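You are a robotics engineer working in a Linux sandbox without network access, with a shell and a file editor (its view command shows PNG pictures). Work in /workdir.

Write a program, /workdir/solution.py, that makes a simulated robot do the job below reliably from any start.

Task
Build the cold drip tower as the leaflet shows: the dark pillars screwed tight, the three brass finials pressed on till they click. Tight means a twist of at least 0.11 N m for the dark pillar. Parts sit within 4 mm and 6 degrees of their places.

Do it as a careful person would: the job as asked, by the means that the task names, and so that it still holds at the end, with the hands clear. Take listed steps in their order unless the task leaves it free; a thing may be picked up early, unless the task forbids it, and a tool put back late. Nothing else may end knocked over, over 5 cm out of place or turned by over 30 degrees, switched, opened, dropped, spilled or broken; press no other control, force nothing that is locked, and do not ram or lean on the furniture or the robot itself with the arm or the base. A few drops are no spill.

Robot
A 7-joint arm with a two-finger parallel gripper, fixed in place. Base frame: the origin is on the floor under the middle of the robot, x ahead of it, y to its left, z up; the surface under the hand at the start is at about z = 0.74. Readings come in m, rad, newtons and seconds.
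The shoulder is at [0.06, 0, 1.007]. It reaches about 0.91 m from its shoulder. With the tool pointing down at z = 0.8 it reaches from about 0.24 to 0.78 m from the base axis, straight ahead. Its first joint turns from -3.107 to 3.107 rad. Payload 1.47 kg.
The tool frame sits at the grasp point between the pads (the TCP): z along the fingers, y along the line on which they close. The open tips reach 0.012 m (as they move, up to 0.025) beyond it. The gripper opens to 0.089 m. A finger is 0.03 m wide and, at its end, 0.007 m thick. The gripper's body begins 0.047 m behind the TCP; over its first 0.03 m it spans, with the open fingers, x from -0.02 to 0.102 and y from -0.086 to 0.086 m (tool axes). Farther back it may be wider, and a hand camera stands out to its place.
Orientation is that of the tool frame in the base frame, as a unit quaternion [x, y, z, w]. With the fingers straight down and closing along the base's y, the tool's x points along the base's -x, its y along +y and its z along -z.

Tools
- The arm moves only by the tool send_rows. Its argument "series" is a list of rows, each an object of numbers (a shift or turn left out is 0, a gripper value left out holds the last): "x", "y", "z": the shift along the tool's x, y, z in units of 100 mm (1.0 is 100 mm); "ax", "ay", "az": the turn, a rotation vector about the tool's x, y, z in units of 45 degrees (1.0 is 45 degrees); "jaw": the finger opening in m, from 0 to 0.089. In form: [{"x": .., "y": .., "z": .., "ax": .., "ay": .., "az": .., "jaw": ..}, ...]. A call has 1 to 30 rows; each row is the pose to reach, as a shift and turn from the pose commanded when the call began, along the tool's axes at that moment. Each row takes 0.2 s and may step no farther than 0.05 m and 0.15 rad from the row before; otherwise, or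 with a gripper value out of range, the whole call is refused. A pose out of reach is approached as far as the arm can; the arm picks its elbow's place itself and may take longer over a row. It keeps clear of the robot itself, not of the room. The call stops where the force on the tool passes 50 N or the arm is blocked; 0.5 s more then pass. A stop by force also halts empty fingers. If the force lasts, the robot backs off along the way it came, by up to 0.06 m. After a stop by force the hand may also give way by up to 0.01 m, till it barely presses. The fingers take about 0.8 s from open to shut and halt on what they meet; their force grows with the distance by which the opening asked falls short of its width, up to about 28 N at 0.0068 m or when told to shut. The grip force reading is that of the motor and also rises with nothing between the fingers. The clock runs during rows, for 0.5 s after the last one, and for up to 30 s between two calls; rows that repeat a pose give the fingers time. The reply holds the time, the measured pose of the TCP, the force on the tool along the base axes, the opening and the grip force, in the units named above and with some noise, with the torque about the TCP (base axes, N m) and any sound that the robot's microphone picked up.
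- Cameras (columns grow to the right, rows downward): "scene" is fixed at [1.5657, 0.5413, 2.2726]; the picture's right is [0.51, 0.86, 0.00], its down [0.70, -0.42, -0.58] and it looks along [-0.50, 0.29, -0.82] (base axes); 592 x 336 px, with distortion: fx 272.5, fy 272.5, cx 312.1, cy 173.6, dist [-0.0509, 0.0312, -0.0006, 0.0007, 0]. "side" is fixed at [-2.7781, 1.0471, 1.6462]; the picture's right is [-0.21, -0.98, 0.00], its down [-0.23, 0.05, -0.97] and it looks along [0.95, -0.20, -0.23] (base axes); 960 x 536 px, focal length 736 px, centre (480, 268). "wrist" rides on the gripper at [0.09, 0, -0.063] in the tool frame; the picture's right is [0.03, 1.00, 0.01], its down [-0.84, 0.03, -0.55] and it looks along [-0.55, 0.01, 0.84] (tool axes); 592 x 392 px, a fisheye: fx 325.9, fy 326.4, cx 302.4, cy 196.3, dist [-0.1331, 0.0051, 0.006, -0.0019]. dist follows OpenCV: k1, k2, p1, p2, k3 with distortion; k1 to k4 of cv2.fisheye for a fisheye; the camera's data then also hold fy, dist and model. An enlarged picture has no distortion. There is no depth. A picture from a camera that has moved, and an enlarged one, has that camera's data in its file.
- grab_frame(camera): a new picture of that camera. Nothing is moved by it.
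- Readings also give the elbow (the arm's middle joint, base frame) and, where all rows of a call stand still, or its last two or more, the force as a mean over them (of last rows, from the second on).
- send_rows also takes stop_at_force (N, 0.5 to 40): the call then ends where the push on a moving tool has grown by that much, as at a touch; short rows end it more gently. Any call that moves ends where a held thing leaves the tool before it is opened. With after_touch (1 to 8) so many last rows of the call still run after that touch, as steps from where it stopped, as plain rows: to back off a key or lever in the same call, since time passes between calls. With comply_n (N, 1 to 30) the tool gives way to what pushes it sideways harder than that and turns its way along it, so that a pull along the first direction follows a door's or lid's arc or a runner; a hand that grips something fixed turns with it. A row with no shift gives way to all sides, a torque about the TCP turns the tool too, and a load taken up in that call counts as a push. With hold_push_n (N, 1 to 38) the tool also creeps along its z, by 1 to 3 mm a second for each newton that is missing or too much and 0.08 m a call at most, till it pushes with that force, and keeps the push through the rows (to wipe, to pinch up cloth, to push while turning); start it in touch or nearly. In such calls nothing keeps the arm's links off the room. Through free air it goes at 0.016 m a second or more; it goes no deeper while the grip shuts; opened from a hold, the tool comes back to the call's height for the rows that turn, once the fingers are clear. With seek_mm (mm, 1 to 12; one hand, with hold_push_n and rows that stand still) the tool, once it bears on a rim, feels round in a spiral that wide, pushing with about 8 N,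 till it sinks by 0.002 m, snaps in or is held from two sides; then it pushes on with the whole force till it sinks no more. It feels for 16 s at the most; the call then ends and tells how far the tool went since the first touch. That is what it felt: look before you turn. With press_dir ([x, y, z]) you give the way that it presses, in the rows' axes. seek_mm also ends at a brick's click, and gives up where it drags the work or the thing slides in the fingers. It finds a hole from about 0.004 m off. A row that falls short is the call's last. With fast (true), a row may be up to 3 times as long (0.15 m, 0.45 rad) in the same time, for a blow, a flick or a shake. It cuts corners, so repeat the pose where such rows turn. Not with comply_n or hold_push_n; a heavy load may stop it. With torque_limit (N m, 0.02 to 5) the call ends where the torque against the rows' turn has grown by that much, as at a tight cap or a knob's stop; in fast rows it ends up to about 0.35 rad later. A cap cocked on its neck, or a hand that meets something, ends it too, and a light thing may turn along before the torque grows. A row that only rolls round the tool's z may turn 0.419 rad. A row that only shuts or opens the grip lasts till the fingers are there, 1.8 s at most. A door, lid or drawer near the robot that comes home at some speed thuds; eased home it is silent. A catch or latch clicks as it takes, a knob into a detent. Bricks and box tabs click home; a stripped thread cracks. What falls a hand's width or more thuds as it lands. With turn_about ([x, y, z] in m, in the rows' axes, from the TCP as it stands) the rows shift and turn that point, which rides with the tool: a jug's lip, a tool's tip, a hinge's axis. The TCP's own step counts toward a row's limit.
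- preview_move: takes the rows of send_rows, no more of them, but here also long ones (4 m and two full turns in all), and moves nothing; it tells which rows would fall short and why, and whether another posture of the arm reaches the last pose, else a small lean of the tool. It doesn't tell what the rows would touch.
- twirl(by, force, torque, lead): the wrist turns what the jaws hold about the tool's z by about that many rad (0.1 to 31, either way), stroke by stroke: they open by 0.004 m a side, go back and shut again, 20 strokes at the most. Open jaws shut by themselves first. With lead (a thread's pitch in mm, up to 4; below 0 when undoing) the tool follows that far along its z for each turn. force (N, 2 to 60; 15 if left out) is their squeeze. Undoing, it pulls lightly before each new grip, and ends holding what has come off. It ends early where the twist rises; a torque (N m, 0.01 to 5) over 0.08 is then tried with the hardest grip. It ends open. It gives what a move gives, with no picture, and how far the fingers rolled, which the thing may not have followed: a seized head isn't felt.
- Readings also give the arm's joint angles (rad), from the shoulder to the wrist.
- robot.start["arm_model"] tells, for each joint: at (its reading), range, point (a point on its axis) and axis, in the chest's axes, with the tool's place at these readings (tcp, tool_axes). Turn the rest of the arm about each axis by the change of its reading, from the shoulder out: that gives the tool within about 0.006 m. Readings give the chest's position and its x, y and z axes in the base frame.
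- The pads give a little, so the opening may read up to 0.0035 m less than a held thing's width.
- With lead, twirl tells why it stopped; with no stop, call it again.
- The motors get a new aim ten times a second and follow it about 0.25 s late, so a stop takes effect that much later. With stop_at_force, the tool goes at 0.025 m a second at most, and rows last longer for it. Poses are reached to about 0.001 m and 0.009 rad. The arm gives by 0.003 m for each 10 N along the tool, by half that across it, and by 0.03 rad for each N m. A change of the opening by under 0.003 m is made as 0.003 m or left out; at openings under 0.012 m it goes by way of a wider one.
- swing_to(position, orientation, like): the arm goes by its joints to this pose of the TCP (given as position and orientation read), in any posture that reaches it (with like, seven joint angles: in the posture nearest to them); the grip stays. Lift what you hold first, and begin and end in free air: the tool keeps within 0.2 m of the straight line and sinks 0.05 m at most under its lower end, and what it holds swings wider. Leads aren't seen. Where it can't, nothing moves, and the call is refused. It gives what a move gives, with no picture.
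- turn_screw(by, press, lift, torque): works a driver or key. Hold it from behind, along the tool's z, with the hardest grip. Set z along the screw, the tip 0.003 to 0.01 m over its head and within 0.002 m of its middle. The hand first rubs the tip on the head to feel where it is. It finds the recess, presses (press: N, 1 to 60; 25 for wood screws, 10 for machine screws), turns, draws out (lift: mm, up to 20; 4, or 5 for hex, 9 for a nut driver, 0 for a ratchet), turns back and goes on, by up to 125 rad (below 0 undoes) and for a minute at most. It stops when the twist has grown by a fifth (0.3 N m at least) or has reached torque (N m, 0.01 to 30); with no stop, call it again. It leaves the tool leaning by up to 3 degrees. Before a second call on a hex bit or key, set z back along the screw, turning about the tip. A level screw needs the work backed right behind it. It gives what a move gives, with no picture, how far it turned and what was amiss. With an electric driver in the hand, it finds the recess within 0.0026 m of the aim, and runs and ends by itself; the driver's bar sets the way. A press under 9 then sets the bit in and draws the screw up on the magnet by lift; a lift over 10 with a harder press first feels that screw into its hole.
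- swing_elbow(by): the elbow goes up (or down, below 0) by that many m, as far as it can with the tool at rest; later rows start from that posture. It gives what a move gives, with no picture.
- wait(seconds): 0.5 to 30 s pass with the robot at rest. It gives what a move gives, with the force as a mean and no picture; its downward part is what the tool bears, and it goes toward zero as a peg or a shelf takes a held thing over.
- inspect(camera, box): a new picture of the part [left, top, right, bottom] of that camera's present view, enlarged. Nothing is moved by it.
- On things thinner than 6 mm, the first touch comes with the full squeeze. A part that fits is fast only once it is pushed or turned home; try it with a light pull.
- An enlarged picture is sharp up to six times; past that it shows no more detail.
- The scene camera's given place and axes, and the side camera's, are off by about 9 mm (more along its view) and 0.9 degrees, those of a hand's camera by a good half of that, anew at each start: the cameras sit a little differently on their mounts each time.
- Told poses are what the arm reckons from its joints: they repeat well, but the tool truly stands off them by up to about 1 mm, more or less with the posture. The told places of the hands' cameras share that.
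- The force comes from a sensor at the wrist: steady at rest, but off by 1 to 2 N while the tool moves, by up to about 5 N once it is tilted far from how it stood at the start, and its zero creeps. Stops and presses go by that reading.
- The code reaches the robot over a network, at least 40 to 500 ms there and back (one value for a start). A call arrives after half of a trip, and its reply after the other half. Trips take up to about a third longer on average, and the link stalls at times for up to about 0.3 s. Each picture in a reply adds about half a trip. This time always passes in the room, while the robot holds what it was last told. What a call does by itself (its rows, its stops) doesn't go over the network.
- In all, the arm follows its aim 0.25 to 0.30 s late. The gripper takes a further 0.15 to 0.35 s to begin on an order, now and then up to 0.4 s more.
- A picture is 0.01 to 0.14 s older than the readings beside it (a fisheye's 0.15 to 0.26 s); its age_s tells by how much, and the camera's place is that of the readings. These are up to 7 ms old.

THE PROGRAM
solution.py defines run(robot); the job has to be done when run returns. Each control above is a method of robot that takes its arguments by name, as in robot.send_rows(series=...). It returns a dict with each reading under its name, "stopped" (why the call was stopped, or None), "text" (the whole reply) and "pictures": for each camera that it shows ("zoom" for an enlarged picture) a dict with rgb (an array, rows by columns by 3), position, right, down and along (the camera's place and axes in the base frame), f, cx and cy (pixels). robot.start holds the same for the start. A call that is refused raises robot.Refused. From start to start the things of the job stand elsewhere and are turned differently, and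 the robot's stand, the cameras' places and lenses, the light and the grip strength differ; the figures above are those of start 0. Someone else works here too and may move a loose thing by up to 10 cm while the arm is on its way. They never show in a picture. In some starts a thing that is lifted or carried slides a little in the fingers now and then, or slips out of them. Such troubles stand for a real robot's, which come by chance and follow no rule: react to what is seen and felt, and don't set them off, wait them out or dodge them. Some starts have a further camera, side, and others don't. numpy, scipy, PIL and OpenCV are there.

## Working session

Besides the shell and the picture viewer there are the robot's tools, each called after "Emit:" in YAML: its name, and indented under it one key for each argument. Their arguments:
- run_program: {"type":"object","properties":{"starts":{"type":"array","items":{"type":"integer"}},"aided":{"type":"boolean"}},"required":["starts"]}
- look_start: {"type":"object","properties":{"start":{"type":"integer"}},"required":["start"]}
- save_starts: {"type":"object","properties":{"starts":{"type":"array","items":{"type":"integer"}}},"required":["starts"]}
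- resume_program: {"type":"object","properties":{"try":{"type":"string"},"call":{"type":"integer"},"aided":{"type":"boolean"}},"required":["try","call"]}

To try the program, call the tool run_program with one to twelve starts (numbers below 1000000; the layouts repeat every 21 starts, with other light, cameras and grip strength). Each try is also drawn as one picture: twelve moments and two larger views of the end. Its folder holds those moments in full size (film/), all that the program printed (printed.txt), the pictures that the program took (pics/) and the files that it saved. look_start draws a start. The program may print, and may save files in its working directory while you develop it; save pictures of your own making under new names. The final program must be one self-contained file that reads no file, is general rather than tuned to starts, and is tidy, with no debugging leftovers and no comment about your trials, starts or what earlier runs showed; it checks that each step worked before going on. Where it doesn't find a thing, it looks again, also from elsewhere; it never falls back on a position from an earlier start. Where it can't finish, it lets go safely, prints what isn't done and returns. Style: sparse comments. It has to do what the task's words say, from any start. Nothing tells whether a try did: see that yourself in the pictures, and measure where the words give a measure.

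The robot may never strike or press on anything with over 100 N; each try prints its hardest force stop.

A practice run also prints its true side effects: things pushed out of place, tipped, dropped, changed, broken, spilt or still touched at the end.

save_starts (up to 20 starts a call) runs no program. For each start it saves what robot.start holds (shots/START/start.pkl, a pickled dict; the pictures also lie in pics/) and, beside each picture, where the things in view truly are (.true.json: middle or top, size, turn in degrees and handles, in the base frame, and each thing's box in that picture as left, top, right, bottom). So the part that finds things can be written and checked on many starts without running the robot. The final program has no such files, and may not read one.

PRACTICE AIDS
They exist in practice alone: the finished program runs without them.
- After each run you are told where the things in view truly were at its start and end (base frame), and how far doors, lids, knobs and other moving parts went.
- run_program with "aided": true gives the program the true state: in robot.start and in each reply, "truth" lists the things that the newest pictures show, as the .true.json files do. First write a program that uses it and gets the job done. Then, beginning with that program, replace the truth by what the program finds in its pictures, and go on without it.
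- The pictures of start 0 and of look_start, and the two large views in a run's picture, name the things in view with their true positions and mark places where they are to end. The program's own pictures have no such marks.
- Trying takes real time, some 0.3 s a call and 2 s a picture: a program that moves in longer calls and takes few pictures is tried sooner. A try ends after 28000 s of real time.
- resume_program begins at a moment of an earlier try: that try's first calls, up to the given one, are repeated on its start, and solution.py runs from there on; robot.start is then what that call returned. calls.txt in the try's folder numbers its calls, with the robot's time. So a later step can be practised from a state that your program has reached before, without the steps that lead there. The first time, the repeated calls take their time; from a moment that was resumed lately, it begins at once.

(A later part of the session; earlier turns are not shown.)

Emit:
run_program:
  starts: [2,3,6,7,13,16,18,20,25,29,30,35]
  aided: true

```text
start 2: the program ran to its end; ended at 143 s after 87 calls; force stops 0; side effects: none; picture: runs/011_start2/film.png
truly, at the start (base frame, m): tower base middle [0.448, 0.057, 0.762], turned -82.0 degrees; glass carafe middle [0.455, -0.345, 0.791], turned -8.0 degrees; round shelf middle [0.354, 0.228, 0.762], turned 101.0 degrees; round shelf middle [0.564, 0.258, 0.759], turned -55.0 degrees; glass tube middle [0.461, -0.149, 0.787], turned -90.0 degrees; coffee basket middle [0.507, -0.213, 0.78], turned -122.0 degrees; pale pillar middle [0.667, -0.132, 0.842], turned 77.0 degrees; pale pillar middle [0.642, -0.176, 0.842], turned 5.0 degrees; pale pillar middle [0.684, -0.216, 0.842], turned 149.0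 degrees; brass drip cup middle [0.67, -0.323, 0.794], turned -50.0 degrees; glass globe middle [0.283, 0.466, 0.797], turned -90.0 degrees; globe cover middle [0.402, 0.563, 0.761], turned 73.0 degrees; dark pillar middle [0.594, -0.131, 0.826], turned 24.0 degrees; dark pillar middle [0.607, -0.191, 0.826], turned -35.0 degrees; dark pillar middle [0.621, -0.25, 0.826], turned 94.0 degrees; brass finial middle [0.51, 0.487, 0.754], turned -35.0 degrees
truly, at the end (base frame, m): tower base middle [0.448, 0.057, 0.762], turned -82.0 degrees; glass carafe middle [0.455, -0.345, 0.791], turned -8.0 degrees; round shelf middle [0.354, 0.228, 0.762], turned 101.0 degrees; round shelf middle [0.564, 0.258, 0.759], turned -55.0 degrees; glass tube middle [0.461, -0.149, 0.787], turned -90.0 degrees; coffee basket middle [0.507, -0.213, 0.78], turned -122.0 degrees; pale pillar middle [0.667, -0.132, 0.842], turned 77.0 degrees; pale pillar middle [0.642, -0.176, 0.842], turned 5.0 degrees; pale pillar middle [0.684, -0.216, 0.842], turned 149.0 degrees; brass drip cup middle [0.67, -0.323, 0.794], turned -50.0 degrees; glass globe middle [0.283, 0.466, 0.797], turned -90.0 degrees; globe cover middle [0.402, 0.563, 0.761], turned 73.0 degrees; dark pillar middle [0.594, -0.131, 0.826], turned 24.0 degrees; dark pillar middle [0.607, -0.191, 0.826], turned -35.0 degrees; dark pillar middle [0.621, -0.25, 0.826], turned 94.0 degrees; brass finial middle [0.51, 0.487, 0.754], turned -35.0 degrees

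start 3: the program ran to its end; ended at 118 s after 88 calls; force stops 0; side effects: none; picture: runs/011_start3/film.png
truly, at the start (base frame, m): tower base middle [0.601, 0.195, 0.768], turned -63.0 degrees; glass carafe middle [0.488, -0.093, 0.799], turned -4.0 degrees; round shelf middle [0.304, 0.271, 0.77], turned -87.0 degrees; round shelf middle [0.476, 0.362, 0.77], turned -7.0 degrees; glass tube middle [0.357, 0.091, 0.795], turned -173.0 degrees; coffee basket middle [0.485, 0.112, 0.787], turned 30.0 degrees; pale pillar middle [0.723, 0.031, 0.852], turned -143.0 degrees; pale pillar middle [0.74, -0.003, 0.852], turned 57.0 degrees; pale pillar middle [0.807, -0.063, 0.852], turned -152.0 degrees; brass drip cup middle [0.82, -0.137, 0.802], turned -23.0 degrees; glass globe middle [0.093, 0.408, 0.805], turned 148.0 degrees; globe cover middle [0.249, 0.524, 0.767], turned 25.0 degrees; dark pillar middle [0.658, 0.01, 0.836], turned -87.0 degrees; dark pillar middle [0.699, -0.04, 0.836], turned -19.0 degrees; dark pillar middle [0.74, -0.09, 0.836], turned -122.0 degrees; brass finial middle [0.179, 0.394, 0.759], turned -60.0 degrees
truly, at the end (base frame, m): tower base middle [0.601, 0.195, 0.768], turned -63.0 degrees; glass carafe middle [0.488, -0.093, 0.799], turned -4.0 degrees; round shelf middle [0.304, 0.271, 0.77], turned -87.0 degrees; round shelf middle [0.476, 0.362, 0.77], turned -7.0 degrees; glass tube middle [0.357, 0.091, 0.795], turned -173.0 degrees; coffee basket middle [0.485, 0.112, 0.787], turned 30.0 degrees; pale pillar middle [0.723, 0.031, 0.852], turned -143.0 degrees; pale pillar middle [0.74, -0.003, 0.852], turned 57.0 degrees; pale pillar middle [0.807, -0.063, 0.852], turned -152.0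 degrees; brass drip cup middle [0.82, -0.137, 0.802], turned -23.0 degrees; glass globe middle [0.093, 0.408, 0.805], turned 148.0 degrees; globe cover middle [0.249, 0.524, 0.767], turned 25.0 degrees; dark pillar middle [0.658, 0.01, 0.836], turned -87.0 degrees; dark pillar middle [0.699, -0.04, 0.836], turned -19.0 degrees; dark pillar middle [0.74, -0.09, 0.836], turned -122.0 degrees; brass finial middle [0.179, 0.394, 0.759], turned -60.0 degrees

start 6: the program ran to its end; ended at 111 s after 87 calls; force stops 0; side effects: none; picture: runs/011_start6/film.png
truly, at the start (base frame, m): tower base middle [0.361, 0.442, 0.762], turned -8.0 degrees; glass carafe middle [0.535, 0.06, 0.788], turned -112.0 degrees; round shelf middle [0.054, 0.451, 0.765], turned 84.0 degrees; round shelf middle [0.198, 0.595, 0.764], turned 9.0 degrees; glass tube middle [0.152, 0.303, 0.785], turned -23.0 degrees; coffee basket middle [0.43, 0.163, 0.778], turned -35.0 degrees; pale pillar middle [0.578, 0.368, 0.834], turned -121.0 degrees; pale pillar middle [0.618, 0.324, 0.834], turned 134.0 degrees; pale pillar middle [0.657, 0.272, 0.834], turned -6.0 degrees; brass drip cup middle [0.674, 0.215, 0.791], turned -77.0 degrees; glass globe middle [-0.151, 0.582, 0.793], turned -27.0 degrees; globe cover middle [-0.025, 0.76, 0.761], turned 102.0 degrees; dark pillar middle [0.542, 0.348, 0.82], turned -10.0 degrees; dark pillar middle [0.575, 0.303, 0.82], turned -125.0 degrees; dark pillar middle [0.608, 0.258, 0.82], turned 177.0 degrees; brass finial middle [0.074, 0.721, 0.754], turned 92.0 degrees
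truly, at the end (base frame, m): tower base middle [0.361, 0.442, 0.762], turned -8.0 degrees; glass carafe middle [0.535, 0.06, 0.788], turned -112.0 degrees; round shelf middle [0.054, 0.451, 0.765], turned 84.0 degrees; round shelf middle [0.198, 0.595, 0.764], turned 9.0 degrees; glass tube middle [0.152, 0.303, 0.785], turned -23.0 degrees; coffee basket middle [0.43, 0.163, 0.778], turned -35.0 degrees; pale pillar middle [0.578, 0.368, 0.834], turned -121.0 degrees; pale pillar middle [0.618, 0.324, 0.834], turned 134.0 degrees; pale pillar middle [0.657, 0.272, 0.834], turned -6.0 degrees; brass drip cup middle [0.674, 0.215, 0.791], turned -77.0 degrees; glass globe middle [-0.151, 0.582, 0.793], turned -27.0 degrees; globe cover middle [-0.025, 0.76, 0.761], turned 102.0 degrees; dark pillar middle [0.542, 0.348, 0.82], turned -10.0 degrees; dark pillar middle [0.575, 0.303, 0.82], turned -125.0 degrees; dark pillar middle [0.608, 0.258, 0.82], turned 177.0 degrees; brass finial middle [0.074, 0.721, 0.754], turned 92.0 degrees

start 7: the program ran to its end; ended at 121 s after 87 calls; force stops 0; side effects: none; picture: runs/011_start7/film.png
truly, at the start (base frame, m): tower base middle [0.548, -0.189, 0.753], turned 84.0 degrees; glass carafe middle [0.396, -0.403, 0.78], turned 84.0 degrees; round shelf middle [0.391, 0.115, 0.755], turned -123.0 degrees; round shelf middle [0.574, 0.075, 0.755], turned -49.0 degrees; glass tube middle [0.332, -0.095, 0.777], turned -175.0 degrees; coffee basket middle [0.29, -0.223, 0.77], turned 54.0 degrees; pale pillar middle [0.537, -0.355, 0.828], turned 170.0 degrees; pale pillar middle [0.553, -0.385, 0.828], turned 72.0 degrees; pale pillar middle [0.58, -0.478, 0.828], turned 34.0 degrees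; brass drip cup middle [0.563, -0.545, 0.783], turned -87.0 degrees; glass globe middle [0.438, 0.255, 0.786], turned -112.0 degrees; globe cover middle [0.623, 0.352, 0.752], turned 18.0 degrees; dark pillar middle [0.491, -0.365, 0.813], turned -29.0 degrees; dark pillar middle [0.504, -0.421, 0.813], turned 46.0 degrees; dark pillar middle [0.518, -0.477, 0.813], turned -108.0 degrees; brass finial middle [0.313, 0.261, 0.745], turned -16.0 degrees
truly, at the end (base frame, m): tower base middle [0.548, -0.189, 0.753], turned 84.0 degrees; glass carafe middle [0.396, -0.403, 0.78], turned 84.0 degrees; round shelf middle [0.391, 0.115, 0.755], turned -123.0 degrees; round shelf middle [0.574, 0.075, 0.755], turned -49.0 degrees; glass tube middle [0.332, -0.095, 0.777], turned -175.0 degrees; coffee basket middle [0.29, -0.223, 0.77], turned 54.0 degrees; pale pillar middle [0.537, -0.355, 0.828], turned 170.0 degrees; pale pillar middle [0.553, -0.385, 0.828], turned 72.0 degrees; pale pillar middle [0.58, -0.478, 0.828], turned 34.0 degrees; brass drip cup middle [0.563, -0.545, 0.783], turned -87.0 degrees; glass globe middle [0.438, 0.255, 0.786], turned -112.0 degrees; globe cover middle [0.623, 0.352, 0.752], turned 18.0 degrees; dark pillar middle [0.491, -0.365, 0.813], turned -29.0 degrees; dark pillar middle [0.504, -0.421, 0.813], turned 46.0 degrees; dark pillar middle [0.518, -0.477, 0.813], turned -108.0 degrees; brass finial middle [0.313, 0.261, 0.745], turned -16.0 degrees
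swing [ 0.59 -0.03  0.    2.11 -0.    1.06  0.  ] [0.195, -0.038, 0.393, 2.115, 0.016, 1.059, -0.012]

start 13: the program ran to its end; ended at 119 s after 87 calls; force stops 0; side effects: none; picture: runs/011_start13/film.png
truly, at the start (base frame, m): tower base middle [0.573, -0.08, 0.766], turned 99.0 degrees; glass carafe middle [0.35, 0.312, 0.797], turned -156.0 degrees; round shelf middle [0.386, 0.13, 0.765], turned -71.0 degrees; round shelf middle [0.586, 0.132, 0.765], turned -42.0 degrees; glass tube middle [0.334, -0.442, 0.793], turned -34.0 degrees; coffee basket middle [0.354, -0.217, 0.785], turned -115.0 degrees; pale pillar middle [0.692, -0.314, 0.85], turned -1.0 degrees; pale pillar middle [0.675, -0.372, 0.85], turned -161.0 degrees; pale pillar middle [0.646, -0.414, 0.85], turned 176.0 degrees; brass drip cup middle [0.601, -0.49, 0.8], turned -22.0 degrees; glass globe middle [0.466, -0.288, 0.803], turned 11.0 degrees; globe cover middle [0.544, 0.382, 0.765], turned -31.0 degrees; dark pillar middle [0.652, -0.277, 0.834], turned -147.0 degrees; dark pillar middle [0.628, -0.337, 0.834], turned -154.0 degrees; dark pillar middle [0.603, -0.397, 0.834], turned 109.0 degrees; brass finial middle [0.65, 0.324, 0.757], turned 3.0 degrees
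truly, at the end (base frame, m): tower base middle [0.573, -0.08, 0.766], turned 99.0 degrees; glass carafe middle [0.35, 0.312, 0.797], turned -156.0 degrees; round shelf middle [0.386, 0.13, 0.765], turned -71.0 degrees; round shelf middle [0.586, 0.132, 0.765], turned -42.0 degrees; glass tube middle [0.334, -0.442, 0.793], turned -34.0 degrees; coffee basket middle [0.354, -0.217, 0.785], turned -115.0 degrees; pale pillar middle [0.692, -0.314, 0.85], turned -1.0 degrees; pale pillar middle [0.675, -0.372, 0.85], turned -161.0 degrees; pale pillar middle [0.646, -0.414, 0.85], turned 176.0 degrees; brass drip cup middle [0.601, -0.49, 0.8], turned -22.0 degrees; glass globe middle [0.466, -0.288, 0.803], turned 11.0 degrees; globe cover middle [0.544, 0.382, 0.765], turned -31.0 degrees; dark pillar middle [0.652, -0.277, 0.834], turned -147.0 degrees; dark pillar middle [0.628, -0.337, 0.834], turned -154.0 degrees; dark pillar middle [0.603, -0.397, 0.834], turned 109.0 degrees; brass finial middle [0.65, 0.324, 0.757], turned 3.0 degrees
swing [-1.02  0.17  0.    1.84  0.    1.14 -0.  ] [-0.92, 0.168, -0.101, 1.838, 0.016, 1.136, -0.009]

start 16: the program crashed; ended at 27 s after 22 calls; force stops 0; side effects: none; picture: runs/011_start16/film.png
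truly, at the start (base frame, m): tower base middle [0.362, -0.252, 0.759], turned -8.0 degrees; glass carafe middle [0.238, -0.53, 0.786], turned 55.0 degrees; round shelf middle [0.34, -0.03, 0.762], turned 118.0 degrees; round shelf middle [0.537, -0.036, 0.762], turned -49.0 degrees; glass tube middle [0.201, -0.421, 0.783], turned -30.0 degrees; coffee basket middle [0.528, -0.411, 0.776], turned -163.0 degrees; pale pillar middle [0.46, -0.509, 0.834], turned 17.0 degrees; pale pillar middle [0.465, -0.544, 0.834], turned -125.0 degrees; pale pillar middle [0.425, -0.609, 0.834], turned 130.0 degrees; brass drip cup middle [0.4, -0.666, 0.789], turned -66.0 degrees; glass globe middle [0.525, 0.127, 0.791], turned 175.0 degrees; globe cover middle [0.347, 0.194, 0.758], turned -2.0 degrees; dark pillar middle [0.419, -0.473, 0.819], turned 122.0 degrees; dark pillar middle [0.405, -0.529, 0.819], turned -127.0 degrees; dark pillar middle [0.391, -0.584, 0.819], turned 137.0 degrees; brass finial middle [0.568, -0.197, 0.751], turned 131.0 degrees
truly, at the end (base frame, m): tower base middle [0.362, -0.252, 0.759], turned -8.0 degrees; glass carafe middle [0.238, -0.53, 0.786], turned 55.0 degrees; round shelf middle [0.34, -0.03, 0.762], turned 118.0 degrees; round shelf middle [0.537, -0.036, 0.762], turned -49.0 degrees; glass tube middle [0.201, -0.421, 0.783], turned -30.0 degrees; coffee basket middle [0.528, -0.411, 0.776], turned -163.0 degrees; pale pillar middle [0.46, -0.509, 0.834], turned 17.0 degrees; pale pillar middle [0.465, -0.544, 0.834], turned -125.0 degrees; pale pillar middle [0.425, -0.609, 0.834], turned 130.0 degrees; brass drip cup middle [0.4, -0.666, 0.789], turned -66.0 degrees; glass globe middle [0.525, 0.127, 0.791], turned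 175.0 degrees; globe cover middle [0.347, 0.194, 0.758], turned -2.0 degrees; dark pillar middle [0.419, -0.473, 0.819], turned 122.0 degrees; dark pillar middle [0.405, -0.529, 0.819], turned -127.0 degrees; dark pillar middle [0.391, -0.584, 0.819], turned 137.0 degrees; brass finial middle [0.648, 0.205, 0.751], turned 73.0 degrees
Traceback (most recent call last):
  File "solution.py", line 235, in run
    (swing if i==0 else go)(ps); zoom(f'cal{i}',b,0.1)
    ~~~~~~~~~~~~~~~~~~~~~~~^^^^
  File "solution.py", line 219, in swing
    q=arm.solve(ps); st['r']=robot.swing_to(position=ps[0].tolist(),orientation=Rotation.from_matrix(ps[1]).as_quat().tolist(),like=q.tolist())
                             ~~~~~~~~~~~~~~^^^^^^^^^^^^^^^^^^^^^^^^^^^^^^^^^^^^^^^^^^^^^^^^^^^^^^^^^^^^^^^^^^^^^^^^^^^^^^^^^^^^^^^^^^^^^^^^^^^^
Refused: it found no way there; nothing moved

start 18: the program ran to its end; ended at 110 s after 86 calls; force stops 0; side effects: none; picture: runs/011_start18/film.png
truly, at the start (base frame, m): tower base middle [0.496, -0.208, 0.753], turned -99.0 degrees; glass carafe middle [0.566, 0.158, 0.78], turned -82.0 degrees; round shelf middle [0.387, 0.01, 0.756], turned 160.0 degrees; round shelf middle [0.592, -0.011, 0.754], turned -40.0 degrees; glass tube middle [0.311, -0.232, 0.776], turned -138.0 degrees; coffee basket middle [0.294, -0.323, 0.769], turned 161.0 degrees; pale pillar middle [0.523, -0.451, 0.826], turned -148.0 degrees; pale pillar middle [0.528, -0.535, 0.826], turned 87.0 degrees; pale pillar middle [0.555, -0.552, 0.826], turned 15.0 degrees; brass drip cup middle [0.566, -0.652, 0.782], turned -69.0 degrees; glass globe middle [0.306, -0.582, 0.785], turned -174.0 degrees; globe cover middle [0.367, 0.179,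 0.752], turned 124.0 degrees; dark pillar middle [0.466, -0.493, 0.812], turned 172.0 degrees; dark pillar middle [0.489, -0.544, 0.812], turned -111.0 degrees; dark pillar middle [0.511, -0.595, 0.812], turned -61.0 degrees; brass finial middle [0.426, 0.128, 0.745], turned -17.0 degrees
truly, at the end (base frame, m): tower base middle [0.496, -0.208, 0.753], turned -99.0 degrees; glass carafe middle [0.566, 0.158, 0.78], turned -82.0 degrees; round shelf middle [0.387, 0.01, 0.756], turned 160.0 degrees; round shelf middle [0.592, -0.011, 0.754], turned -40.0 degrees; glass tube middle [0.311, -0.232, 0.776], turned -138.0 degrees; coffee basket middle [0.294, -0.323, 0.769], turned 161.0 degrees; pale pillar middle [0.523, -0.451, 0.826], turned -148.0 degrees; pale pillar middle [0.528, -0.535, 0.826], turned 87.0 degrees; pale pillar middle [0.555, -0.552, 0.826], turned 15.0 degrees; brass drip cup middle [0.566, -0.652, 0.782], turned -69.0 degrees; glass globe middle [0.306, -0.582, 0.785], turned -174.0 degrees; globe cover middle [0.367, 0.179, 0.752], turned 124.0 degrees; dark pillar middle [0.466, -0.493, 0.812], turned 172.0 degrees; dark pillar middle [0.489, -0.544, 0.812], turned -111.0 degrees; dark pillar middle [0.511, -0.595, 0.812], turned -61.0 degrees; brass finial middle [0.426, 0.128, 0.745], turned -17.0 degrees
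short [-0.0047  0.0055  0.0021] [-0.895, 1.258, -0.077, 0.389, 0.079, 1.045, -0.019] None

start 20: the program ran to its end; ended at 111 s after 87 calls; force stops 0; side effects: none; picture: runs/011_start20/film.png
truly, at the start (base frame, m): tower base middle [0.441, 0.316, 0.748], turned 25.0 degrees; glass carafe middle [0.412, 0.06, 0.775], turned -60.0 degrees; round shelf middle [0.174, 0.398, 0.751], turned 169.0 degrees; round shelf middle [0.319, 0.526, 0.751], turned -3.0 degrees; glass tube middle [0.004, 0.596, 0.772], turned -13.0 degrees; coffee basket middle [0.524, -0.067, 0.765], turned -51.0 degrees; pale pillar middle [0.593, 0.19, 0.822], turned -16.0 degrees; pale pillar middle [0.624, 0.148, 0.822], turned -77.0 degrees; pale pillar middle [0.694, 0.083, 0.822], turned 91.0 degrees; brass drip cup middle [0.723, 0.022, 0.778], turned -118.0 degrees; glass globe middle [0.304, 0.182, 0.78], turned 47.0 degrees; globe cover middle [0.26, 0.632, 0.747], turned -51.0 degrees; dark pillar middle [0.558, 0.121, 0.808], turned 67.0 degrees; dark pillar middle [0.602, 0.085, 0.808], turned -149.0 degrees; dark pillar middle [0.646, 0.049, 0.808], turned 43.0 degrees; brass finial middle [0.526, 0.466, 0.74], turned -32.0 degrees
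truly, at the end (base frame, m): tower base middle [0.441, 0.316, 0.748], turned 25.0 degrees; glass carafe middle [0.412, 0.06, 0.775], turned -60.0 degrees; round shelf middle [0.174, 0.398, 0.751], turned 169.0 degrees; round shelf middle [0.319, 0.526, 0.751], turned -3.0 degrees; glass tube middle [0.004, 0.596, 0.772], turned -13.0 degrees; coffee basket middle [0.524, -0.067, 0.765], turned -51.0 degrees; pale pillar middle [0.593, 0.19, 0.822], turned -16.0 degrees; pale pillar middle [0.624, 0.148, 0.822], turned -77.0 degrees; pale pillar middle [0.694, 0.083, 0.822], turned 91.0 degrees; brass drip cup middle [0.723, 0.022, 0.778], turned -118.0 degrees; glass globe middle [0.304, 0.182, 0.78], turned 47.0 degrees; globe cover middle [0.26, 0.632, 0.747], turned -51.0 degrees; dark pillar middle [0.558, 0.121, 0.808], turned 67.0 degrees; dark pillar middle [0.602, 0.085, 0.808], turned -149.0 degrees; dark pillar middle [0.646, 0.049, 0.808], turned 43.0 degrees; brass finial middle [0.526, 0.466, 0.74], turned -32.0 degrees
swing [-0.14  0.01  0.    2.07 -0.    1.05  0.  ] [0.293, 0.016, -0.436, 2.07, 0.003, 1.056, -0.003]

start 25: the program ran to its end; ended at 108 s after 86 calls; force stops 0; side effects: none; picture: runs/011_start25/film.png
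truly, at the start (base frame, m): tower base middle [0.506, -0.264, 0.755], turned 7.0 degrees; glass carafe middle [0.391, 0.196, 0.784], turned -43.0 degrees; round shelf middle [0.398, 0.046, 0.755], turned 85.0 degrees; round shelf middle [0.583, 0.017, 0.755], turned -46.0 degrees; glass tube middle [0.293, -0.418, 0.781], turned 32.0 degrees; coffee basket middle [0.343, -0.546, 0.773], turned 101.0 degrees; pale pillar middle [0.478, -0.436, 0.836], turned 74.0 degrees; pale pillar middle [0.468, -0.499, 0.836], turned -112.0 degrees; pale pillar middle [0.465, -0.585, 0.836], turned -137.0 degrees; brass drip cup middle [0.441, -0.657, 0.787], turned -124.0 degrees; glass globe middle [0.311, -0.208, 0.79], turned -88.0 degrees; globe cover middle [0.563, 0.291, 0.754], turned 32.0 degrees; dark pillar middle [0.426, -0.447, 0.82], turned -174.0 degrees; dark pillar middle [0.421, -0.509, 0.82], turned -55.0 degrees; dark pillar middle [0.416, -0.571, 0.82], turned -171.0 degrees; brass finial middle [0.478, 0.252, 0.746], turned -119.0 degrees
truly, at the end (base frame, m): tower base middle [0.506, -0.264, 0.755], turned 7.0 degrees; glass carafe middle [0.391, 0.196, 0.784], turned -43.0 degrees; round shelf middle [0.398, 0.046, 0.755], turned 85.0 degrees; round shelf middle [0.583, 0.017, 0.755], turned -46.0 degrees; glass tube middle [0.293, -0.418, 0.781], turned 32.0 degrees; coffee basket middle [0.343, -0.546, 0.773], turned 101.0 degrees; pale pillar middle [0.478, -0.436, 0.836], turned 74.0 degrees; pale pillar middle [0.468, -0.499, 0.836], turned -112.0 degrees; pale pillar middle [0.465, -0.585, 0.836], turned -137.0 degrees; brass drip cup middle [0.441, -0.657, 0.787], turned -124.0 degrees; glass globe middle [0.311, -0.208, 0.79], turned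 -88.0 degrees; globe cover middle [0.563, 0.291, 0.754], turned 32.0 degrees; dark pillar middle [0.426, -0.447, 0.82], turned -174.0 degrees; dark pillar middle [0.421, -0.509, 0.82], turned -55.0 degrees; dark pillar middle [0.416, -0.571, 0.82], turned -171.0 degrees; brass finial middle [0.478, 0.252, 0.746], turned -119.0 degrees

start 29: the program ran to its end; ended at 131 s after 87 calls; force stops 0; side effects: none; picture: runs/011_start29/film.png
truly, at the start (base frame, m): tower base middle [0.468, 0.266, 0.763], turned -77.0 degrees; glass carafe middle [0.573, -0.098, 0.793], turned -122.0 degrees; round shelf middle [0.193, 0.403, 0.764], turned 149.0 degrees; round shelf middle [0.37, 0.496, 0.764], turned -26.0 degrees; glass tube middle [0.257, 0.204, 0.789], turned -111.0 degrees; coffee basket middle [0.399, 0.052, 0.781], turned 35.0 degrees; pale pillar middle [0.588, 0.198, 0.844], turned 108.0 degrees; pale pillar middle [0.613, 0.111, 0.844], turned -51.0 degrees; pale pillar middle [0.682, 0.098, 0.844], turned -173.0 degrees; brass drip cup middle [0.702, 0.004, 0.796], turned 90.0 degrees; glass globe middle [0.061, 0.481, 0.798], turned -24.0 degrees; globe cover middle [0.204, 0.727, 0.762], turned 169.0 degrees; dark pillar middle [0.537, 0.132, 0.828], turned -125.0 degrees; dark pillar middle [0.58, 0.087, 0.828], turned 176.0 degrees; dark pillar middle [0.623, 0.043, 0.828], turned -134.0 degrees; brass finial middle [0.205, 0.607, 0.755], turned 85.0 degrees
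truly, at the end (base frame, m): tower base middle [0.468, 0.266, 0.763], turned -77.0 degrees; glass carafe middle [0.573, -0.098, 0.793], turned -122.0 degrees; round shelf middle [0.193, 0.403, 0.764], turned 149.0 degrees; round shelf middle [0.37, 0.496, 0.764], turned -26.0 degrees; glass tube middle [0.257, 0.204, 0.789], turned -111.0 degrees; coffee basket middle [0.399, 0.052, 0.781], turned 35.0 degrees; pale pillar middle [0.588, 0.198, 0.844], turned 108.0 degrees; pale pillar middle [0.613, 0.111, 0.844], turned -51.0 degrees; pale pillar middle [0.682, 0.098, 0.844], turned -173.0 degrees; brass drip cup middle [0.702, 0.004, 0.796], turned 90.0 degrees; glass globe middle [0.061, 0.481, 0.798], turned -24.0 degrees; globe cover middle [0.204, 0.727, 0.762], turned 169.0 degrees; dark pillar middle [0.537, 0.132, 0.828], turned -125.0 degrees; dark pillar middle [0.58, 0.087, 0.828], turned 176.0 degrees; dark pillar middle [0.623, 0.043, 0.828], turned -134.0 degrees; brass finial middle [0.205, 0.607, 0.755], turned 85.0 degrees

start 30: the program ran to its end; ended at 131 s after 88 calls; force stops 0; side effects: none; picture: runs/011_start30/film.png
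truly, at the start (base frame, m): tower base middle [0.564, -0.13, 0.749], turned -166.0 degrees; glass carafe middle [0.276, 0.372, 0.775], turned 47.0 degrees; round shelf middle [0.349, 0.17, 0.751], turned 9.0 degrees; round shelf middle [0.56, 0.19, 0.746], turned -46.0 degrees; glass tube middle [0.356, -0.168, 0.772], turned -10.0 degrees; coffee basket middle [0.418, -0.434, 0.765], turned 13.0 degrees; pale pillar middle [0.659, -0.256, 0.821], turned -174.0 degrees; pale pillar middle [0.657, -0.311, 0.821], turned -153.0 degrees; pale pillar middle [0.642, -0.377, 0.821], turned -168.0 degrees; brass drip cup middle [0.623, -0.444, 0.778], turned -68.0 degrees; glass globe middle [0.425, -0.251, 0.78], turned 45.0 degrees; globe cover middle [0.463, 0.428, 0.748], turned -108.0 degrees; dark pillar middle [0.62, -0.256, 0.807], turned 172.0 degrees; dark pillar middle [0.612, -0.311, 0.807], turned -175.0 degrees; dark pillar middle [0.605, -0.366, 0.807], turned 177.0 degrees; brass finial middle [0.286, 0.251, 0.741], turned 69.0 degrees
truly, at the end (base frame, m): tower base middle [0.564, -0.13, 0.749], turned -166.0 degrees; glass carafe middle [0.276, 0.372, 0.775], turned 47.0 degrees; round shelf middle [0.349, 0.17, 0.751], turned 9.0 degrees; round shelf middle [0.56, 0.19, 0.746], turned -46.0 degrees; glass tube middle [0.356, -0.168, 0.772], turned -10.0 degrees; coffee basket middle [0.418, -0.434, 0.765], turned 13.0 degrees; pale pillar middle [0.659, -0.256, 0.821], turned -174.0 degrees; pale pillar middle [0.657, -0.311, 0.821], turned -153.0 degrees; pale pillar middle [0.642, -0.377, 0.821], turned -168.0 degrees; brass drip cup middle [0.623, -0.444, 0.778], turned -68.0 degrees; glass globe middle [0.425, -0.251, 0.78], turned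 45.0 degrees; globe cover middle [0.463, 0.428, 0.748], turned -108.0 degrees; dark pillar middle [0.62, -0.256, 0.807], turned 172.0 degrees; dark pillar middle [0.612, -0.311, 0.807], turned -175.0 degrees; dark pillar middle [0.605, -0.366, 0.807], turned 177.0 degrees; brass finial middle [0.286, 0.251, 0.741], turned 69.0 degrees

start 35: the program ran to its end; ended at 130 s after 88 calls; force stops 0; side effects: none; picture: runs/011_start35/film.png
truly, at the start (base frame, m): tower base middle [0.506, -0.12, 0.756], turned 151.0 degrees; glass carafe middle [0.361, -0.036, 0.786], turned -90.0 degrees; round shelf middle [0.386, 0.146, 0.756], turned -45.0 degrees; round shelf middle [0.574, 0.108, 0.756], turned -56.0 degrees; glass tube middle [0.213, -0.409, 0.782], turned -7.0 degrees; coffee basket middle [0.683, -0.237, 0.774], turned -111.0 degrees; pale pillar middle [0.575, -0.328, 0.838], turned -156.0 degrees; pale pillar middle [0.542, -0.364, 0.838], turned 103.0 degrees; pale pillar middle [0.539, -0.413, 0.838], turned 162.0 degrees; brass drip cup middle [0.471, -0.494, 0.789], turned 85.0 degrees; glass globe middle [0.632, 0.388, 0.792], turned -155.0 degrees; globe cover middle [0.394, 0.327, 0.755], turned 129.0 degrees; dark pillar middle [0.527, -0.289, 0.822], turned 46.0 degrees; dark pillar middle [0.501, -0.347, 0.822], turned 126.0 degrees; dark pillar middle [0.476, -0.404, 0.822], turned -100.0 degrees; brass finial middle [0.54, 0.307, 0.747], turned -78.0 degrees
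truly, at the end (base frame, m): tower base middle [0.506, -0.12, 0.756], turned 151.0 degrees; glass carafe middle [0.361, -0.036, 0.786], turned -90.0 degrees; round shelf middle [0.386, 0.146, 0.756], turned -45.0 degrees; round shelf middle [0.574, 0.108, 0.756], turned -56.0 degrees; glass tube middle [0.213, -0.409, 0.782], turned -7.0 degrees; coffee basket middle [0.683, -0.237, 0.774], turned -111.0 degrees; pale pillar middle [0.575, -0.328, 0.838], turned -156.0 degrees; pale pillar middle [0.542, -0.364, 0.838], turned 103.0 degrees; pale pillar middle [0.539, -0.413, 0.838], turned 162.0 degrees; brass drip cup middle [0.471, -0.494, 0.789], turned 85.0 degrees; glass globe middle [0.632, 0.388, 0.792], turned -155.0 degrees; globe cover middle [0.394, 0.327, 0.755], turned 129.0 degrees; dark pillar middle [0.527, -0.289, 0.822], turned 46.0 degrees; dark pillar middle [0.501, -0.347, 0.822], turned 126.0 degrees; dark pillar middle [0.476, -0.404, 0.822], turned -100.0 degrees; brass finial middle [0.54, 0.307, 0.747], turned -78.0 degrees
swing [ 0.78  0.    0.    2.07 -0.    1.07  0.  ] [0.342, 0.005, 0.431, 2.065, 0.002, 1.073, -0.005]
```

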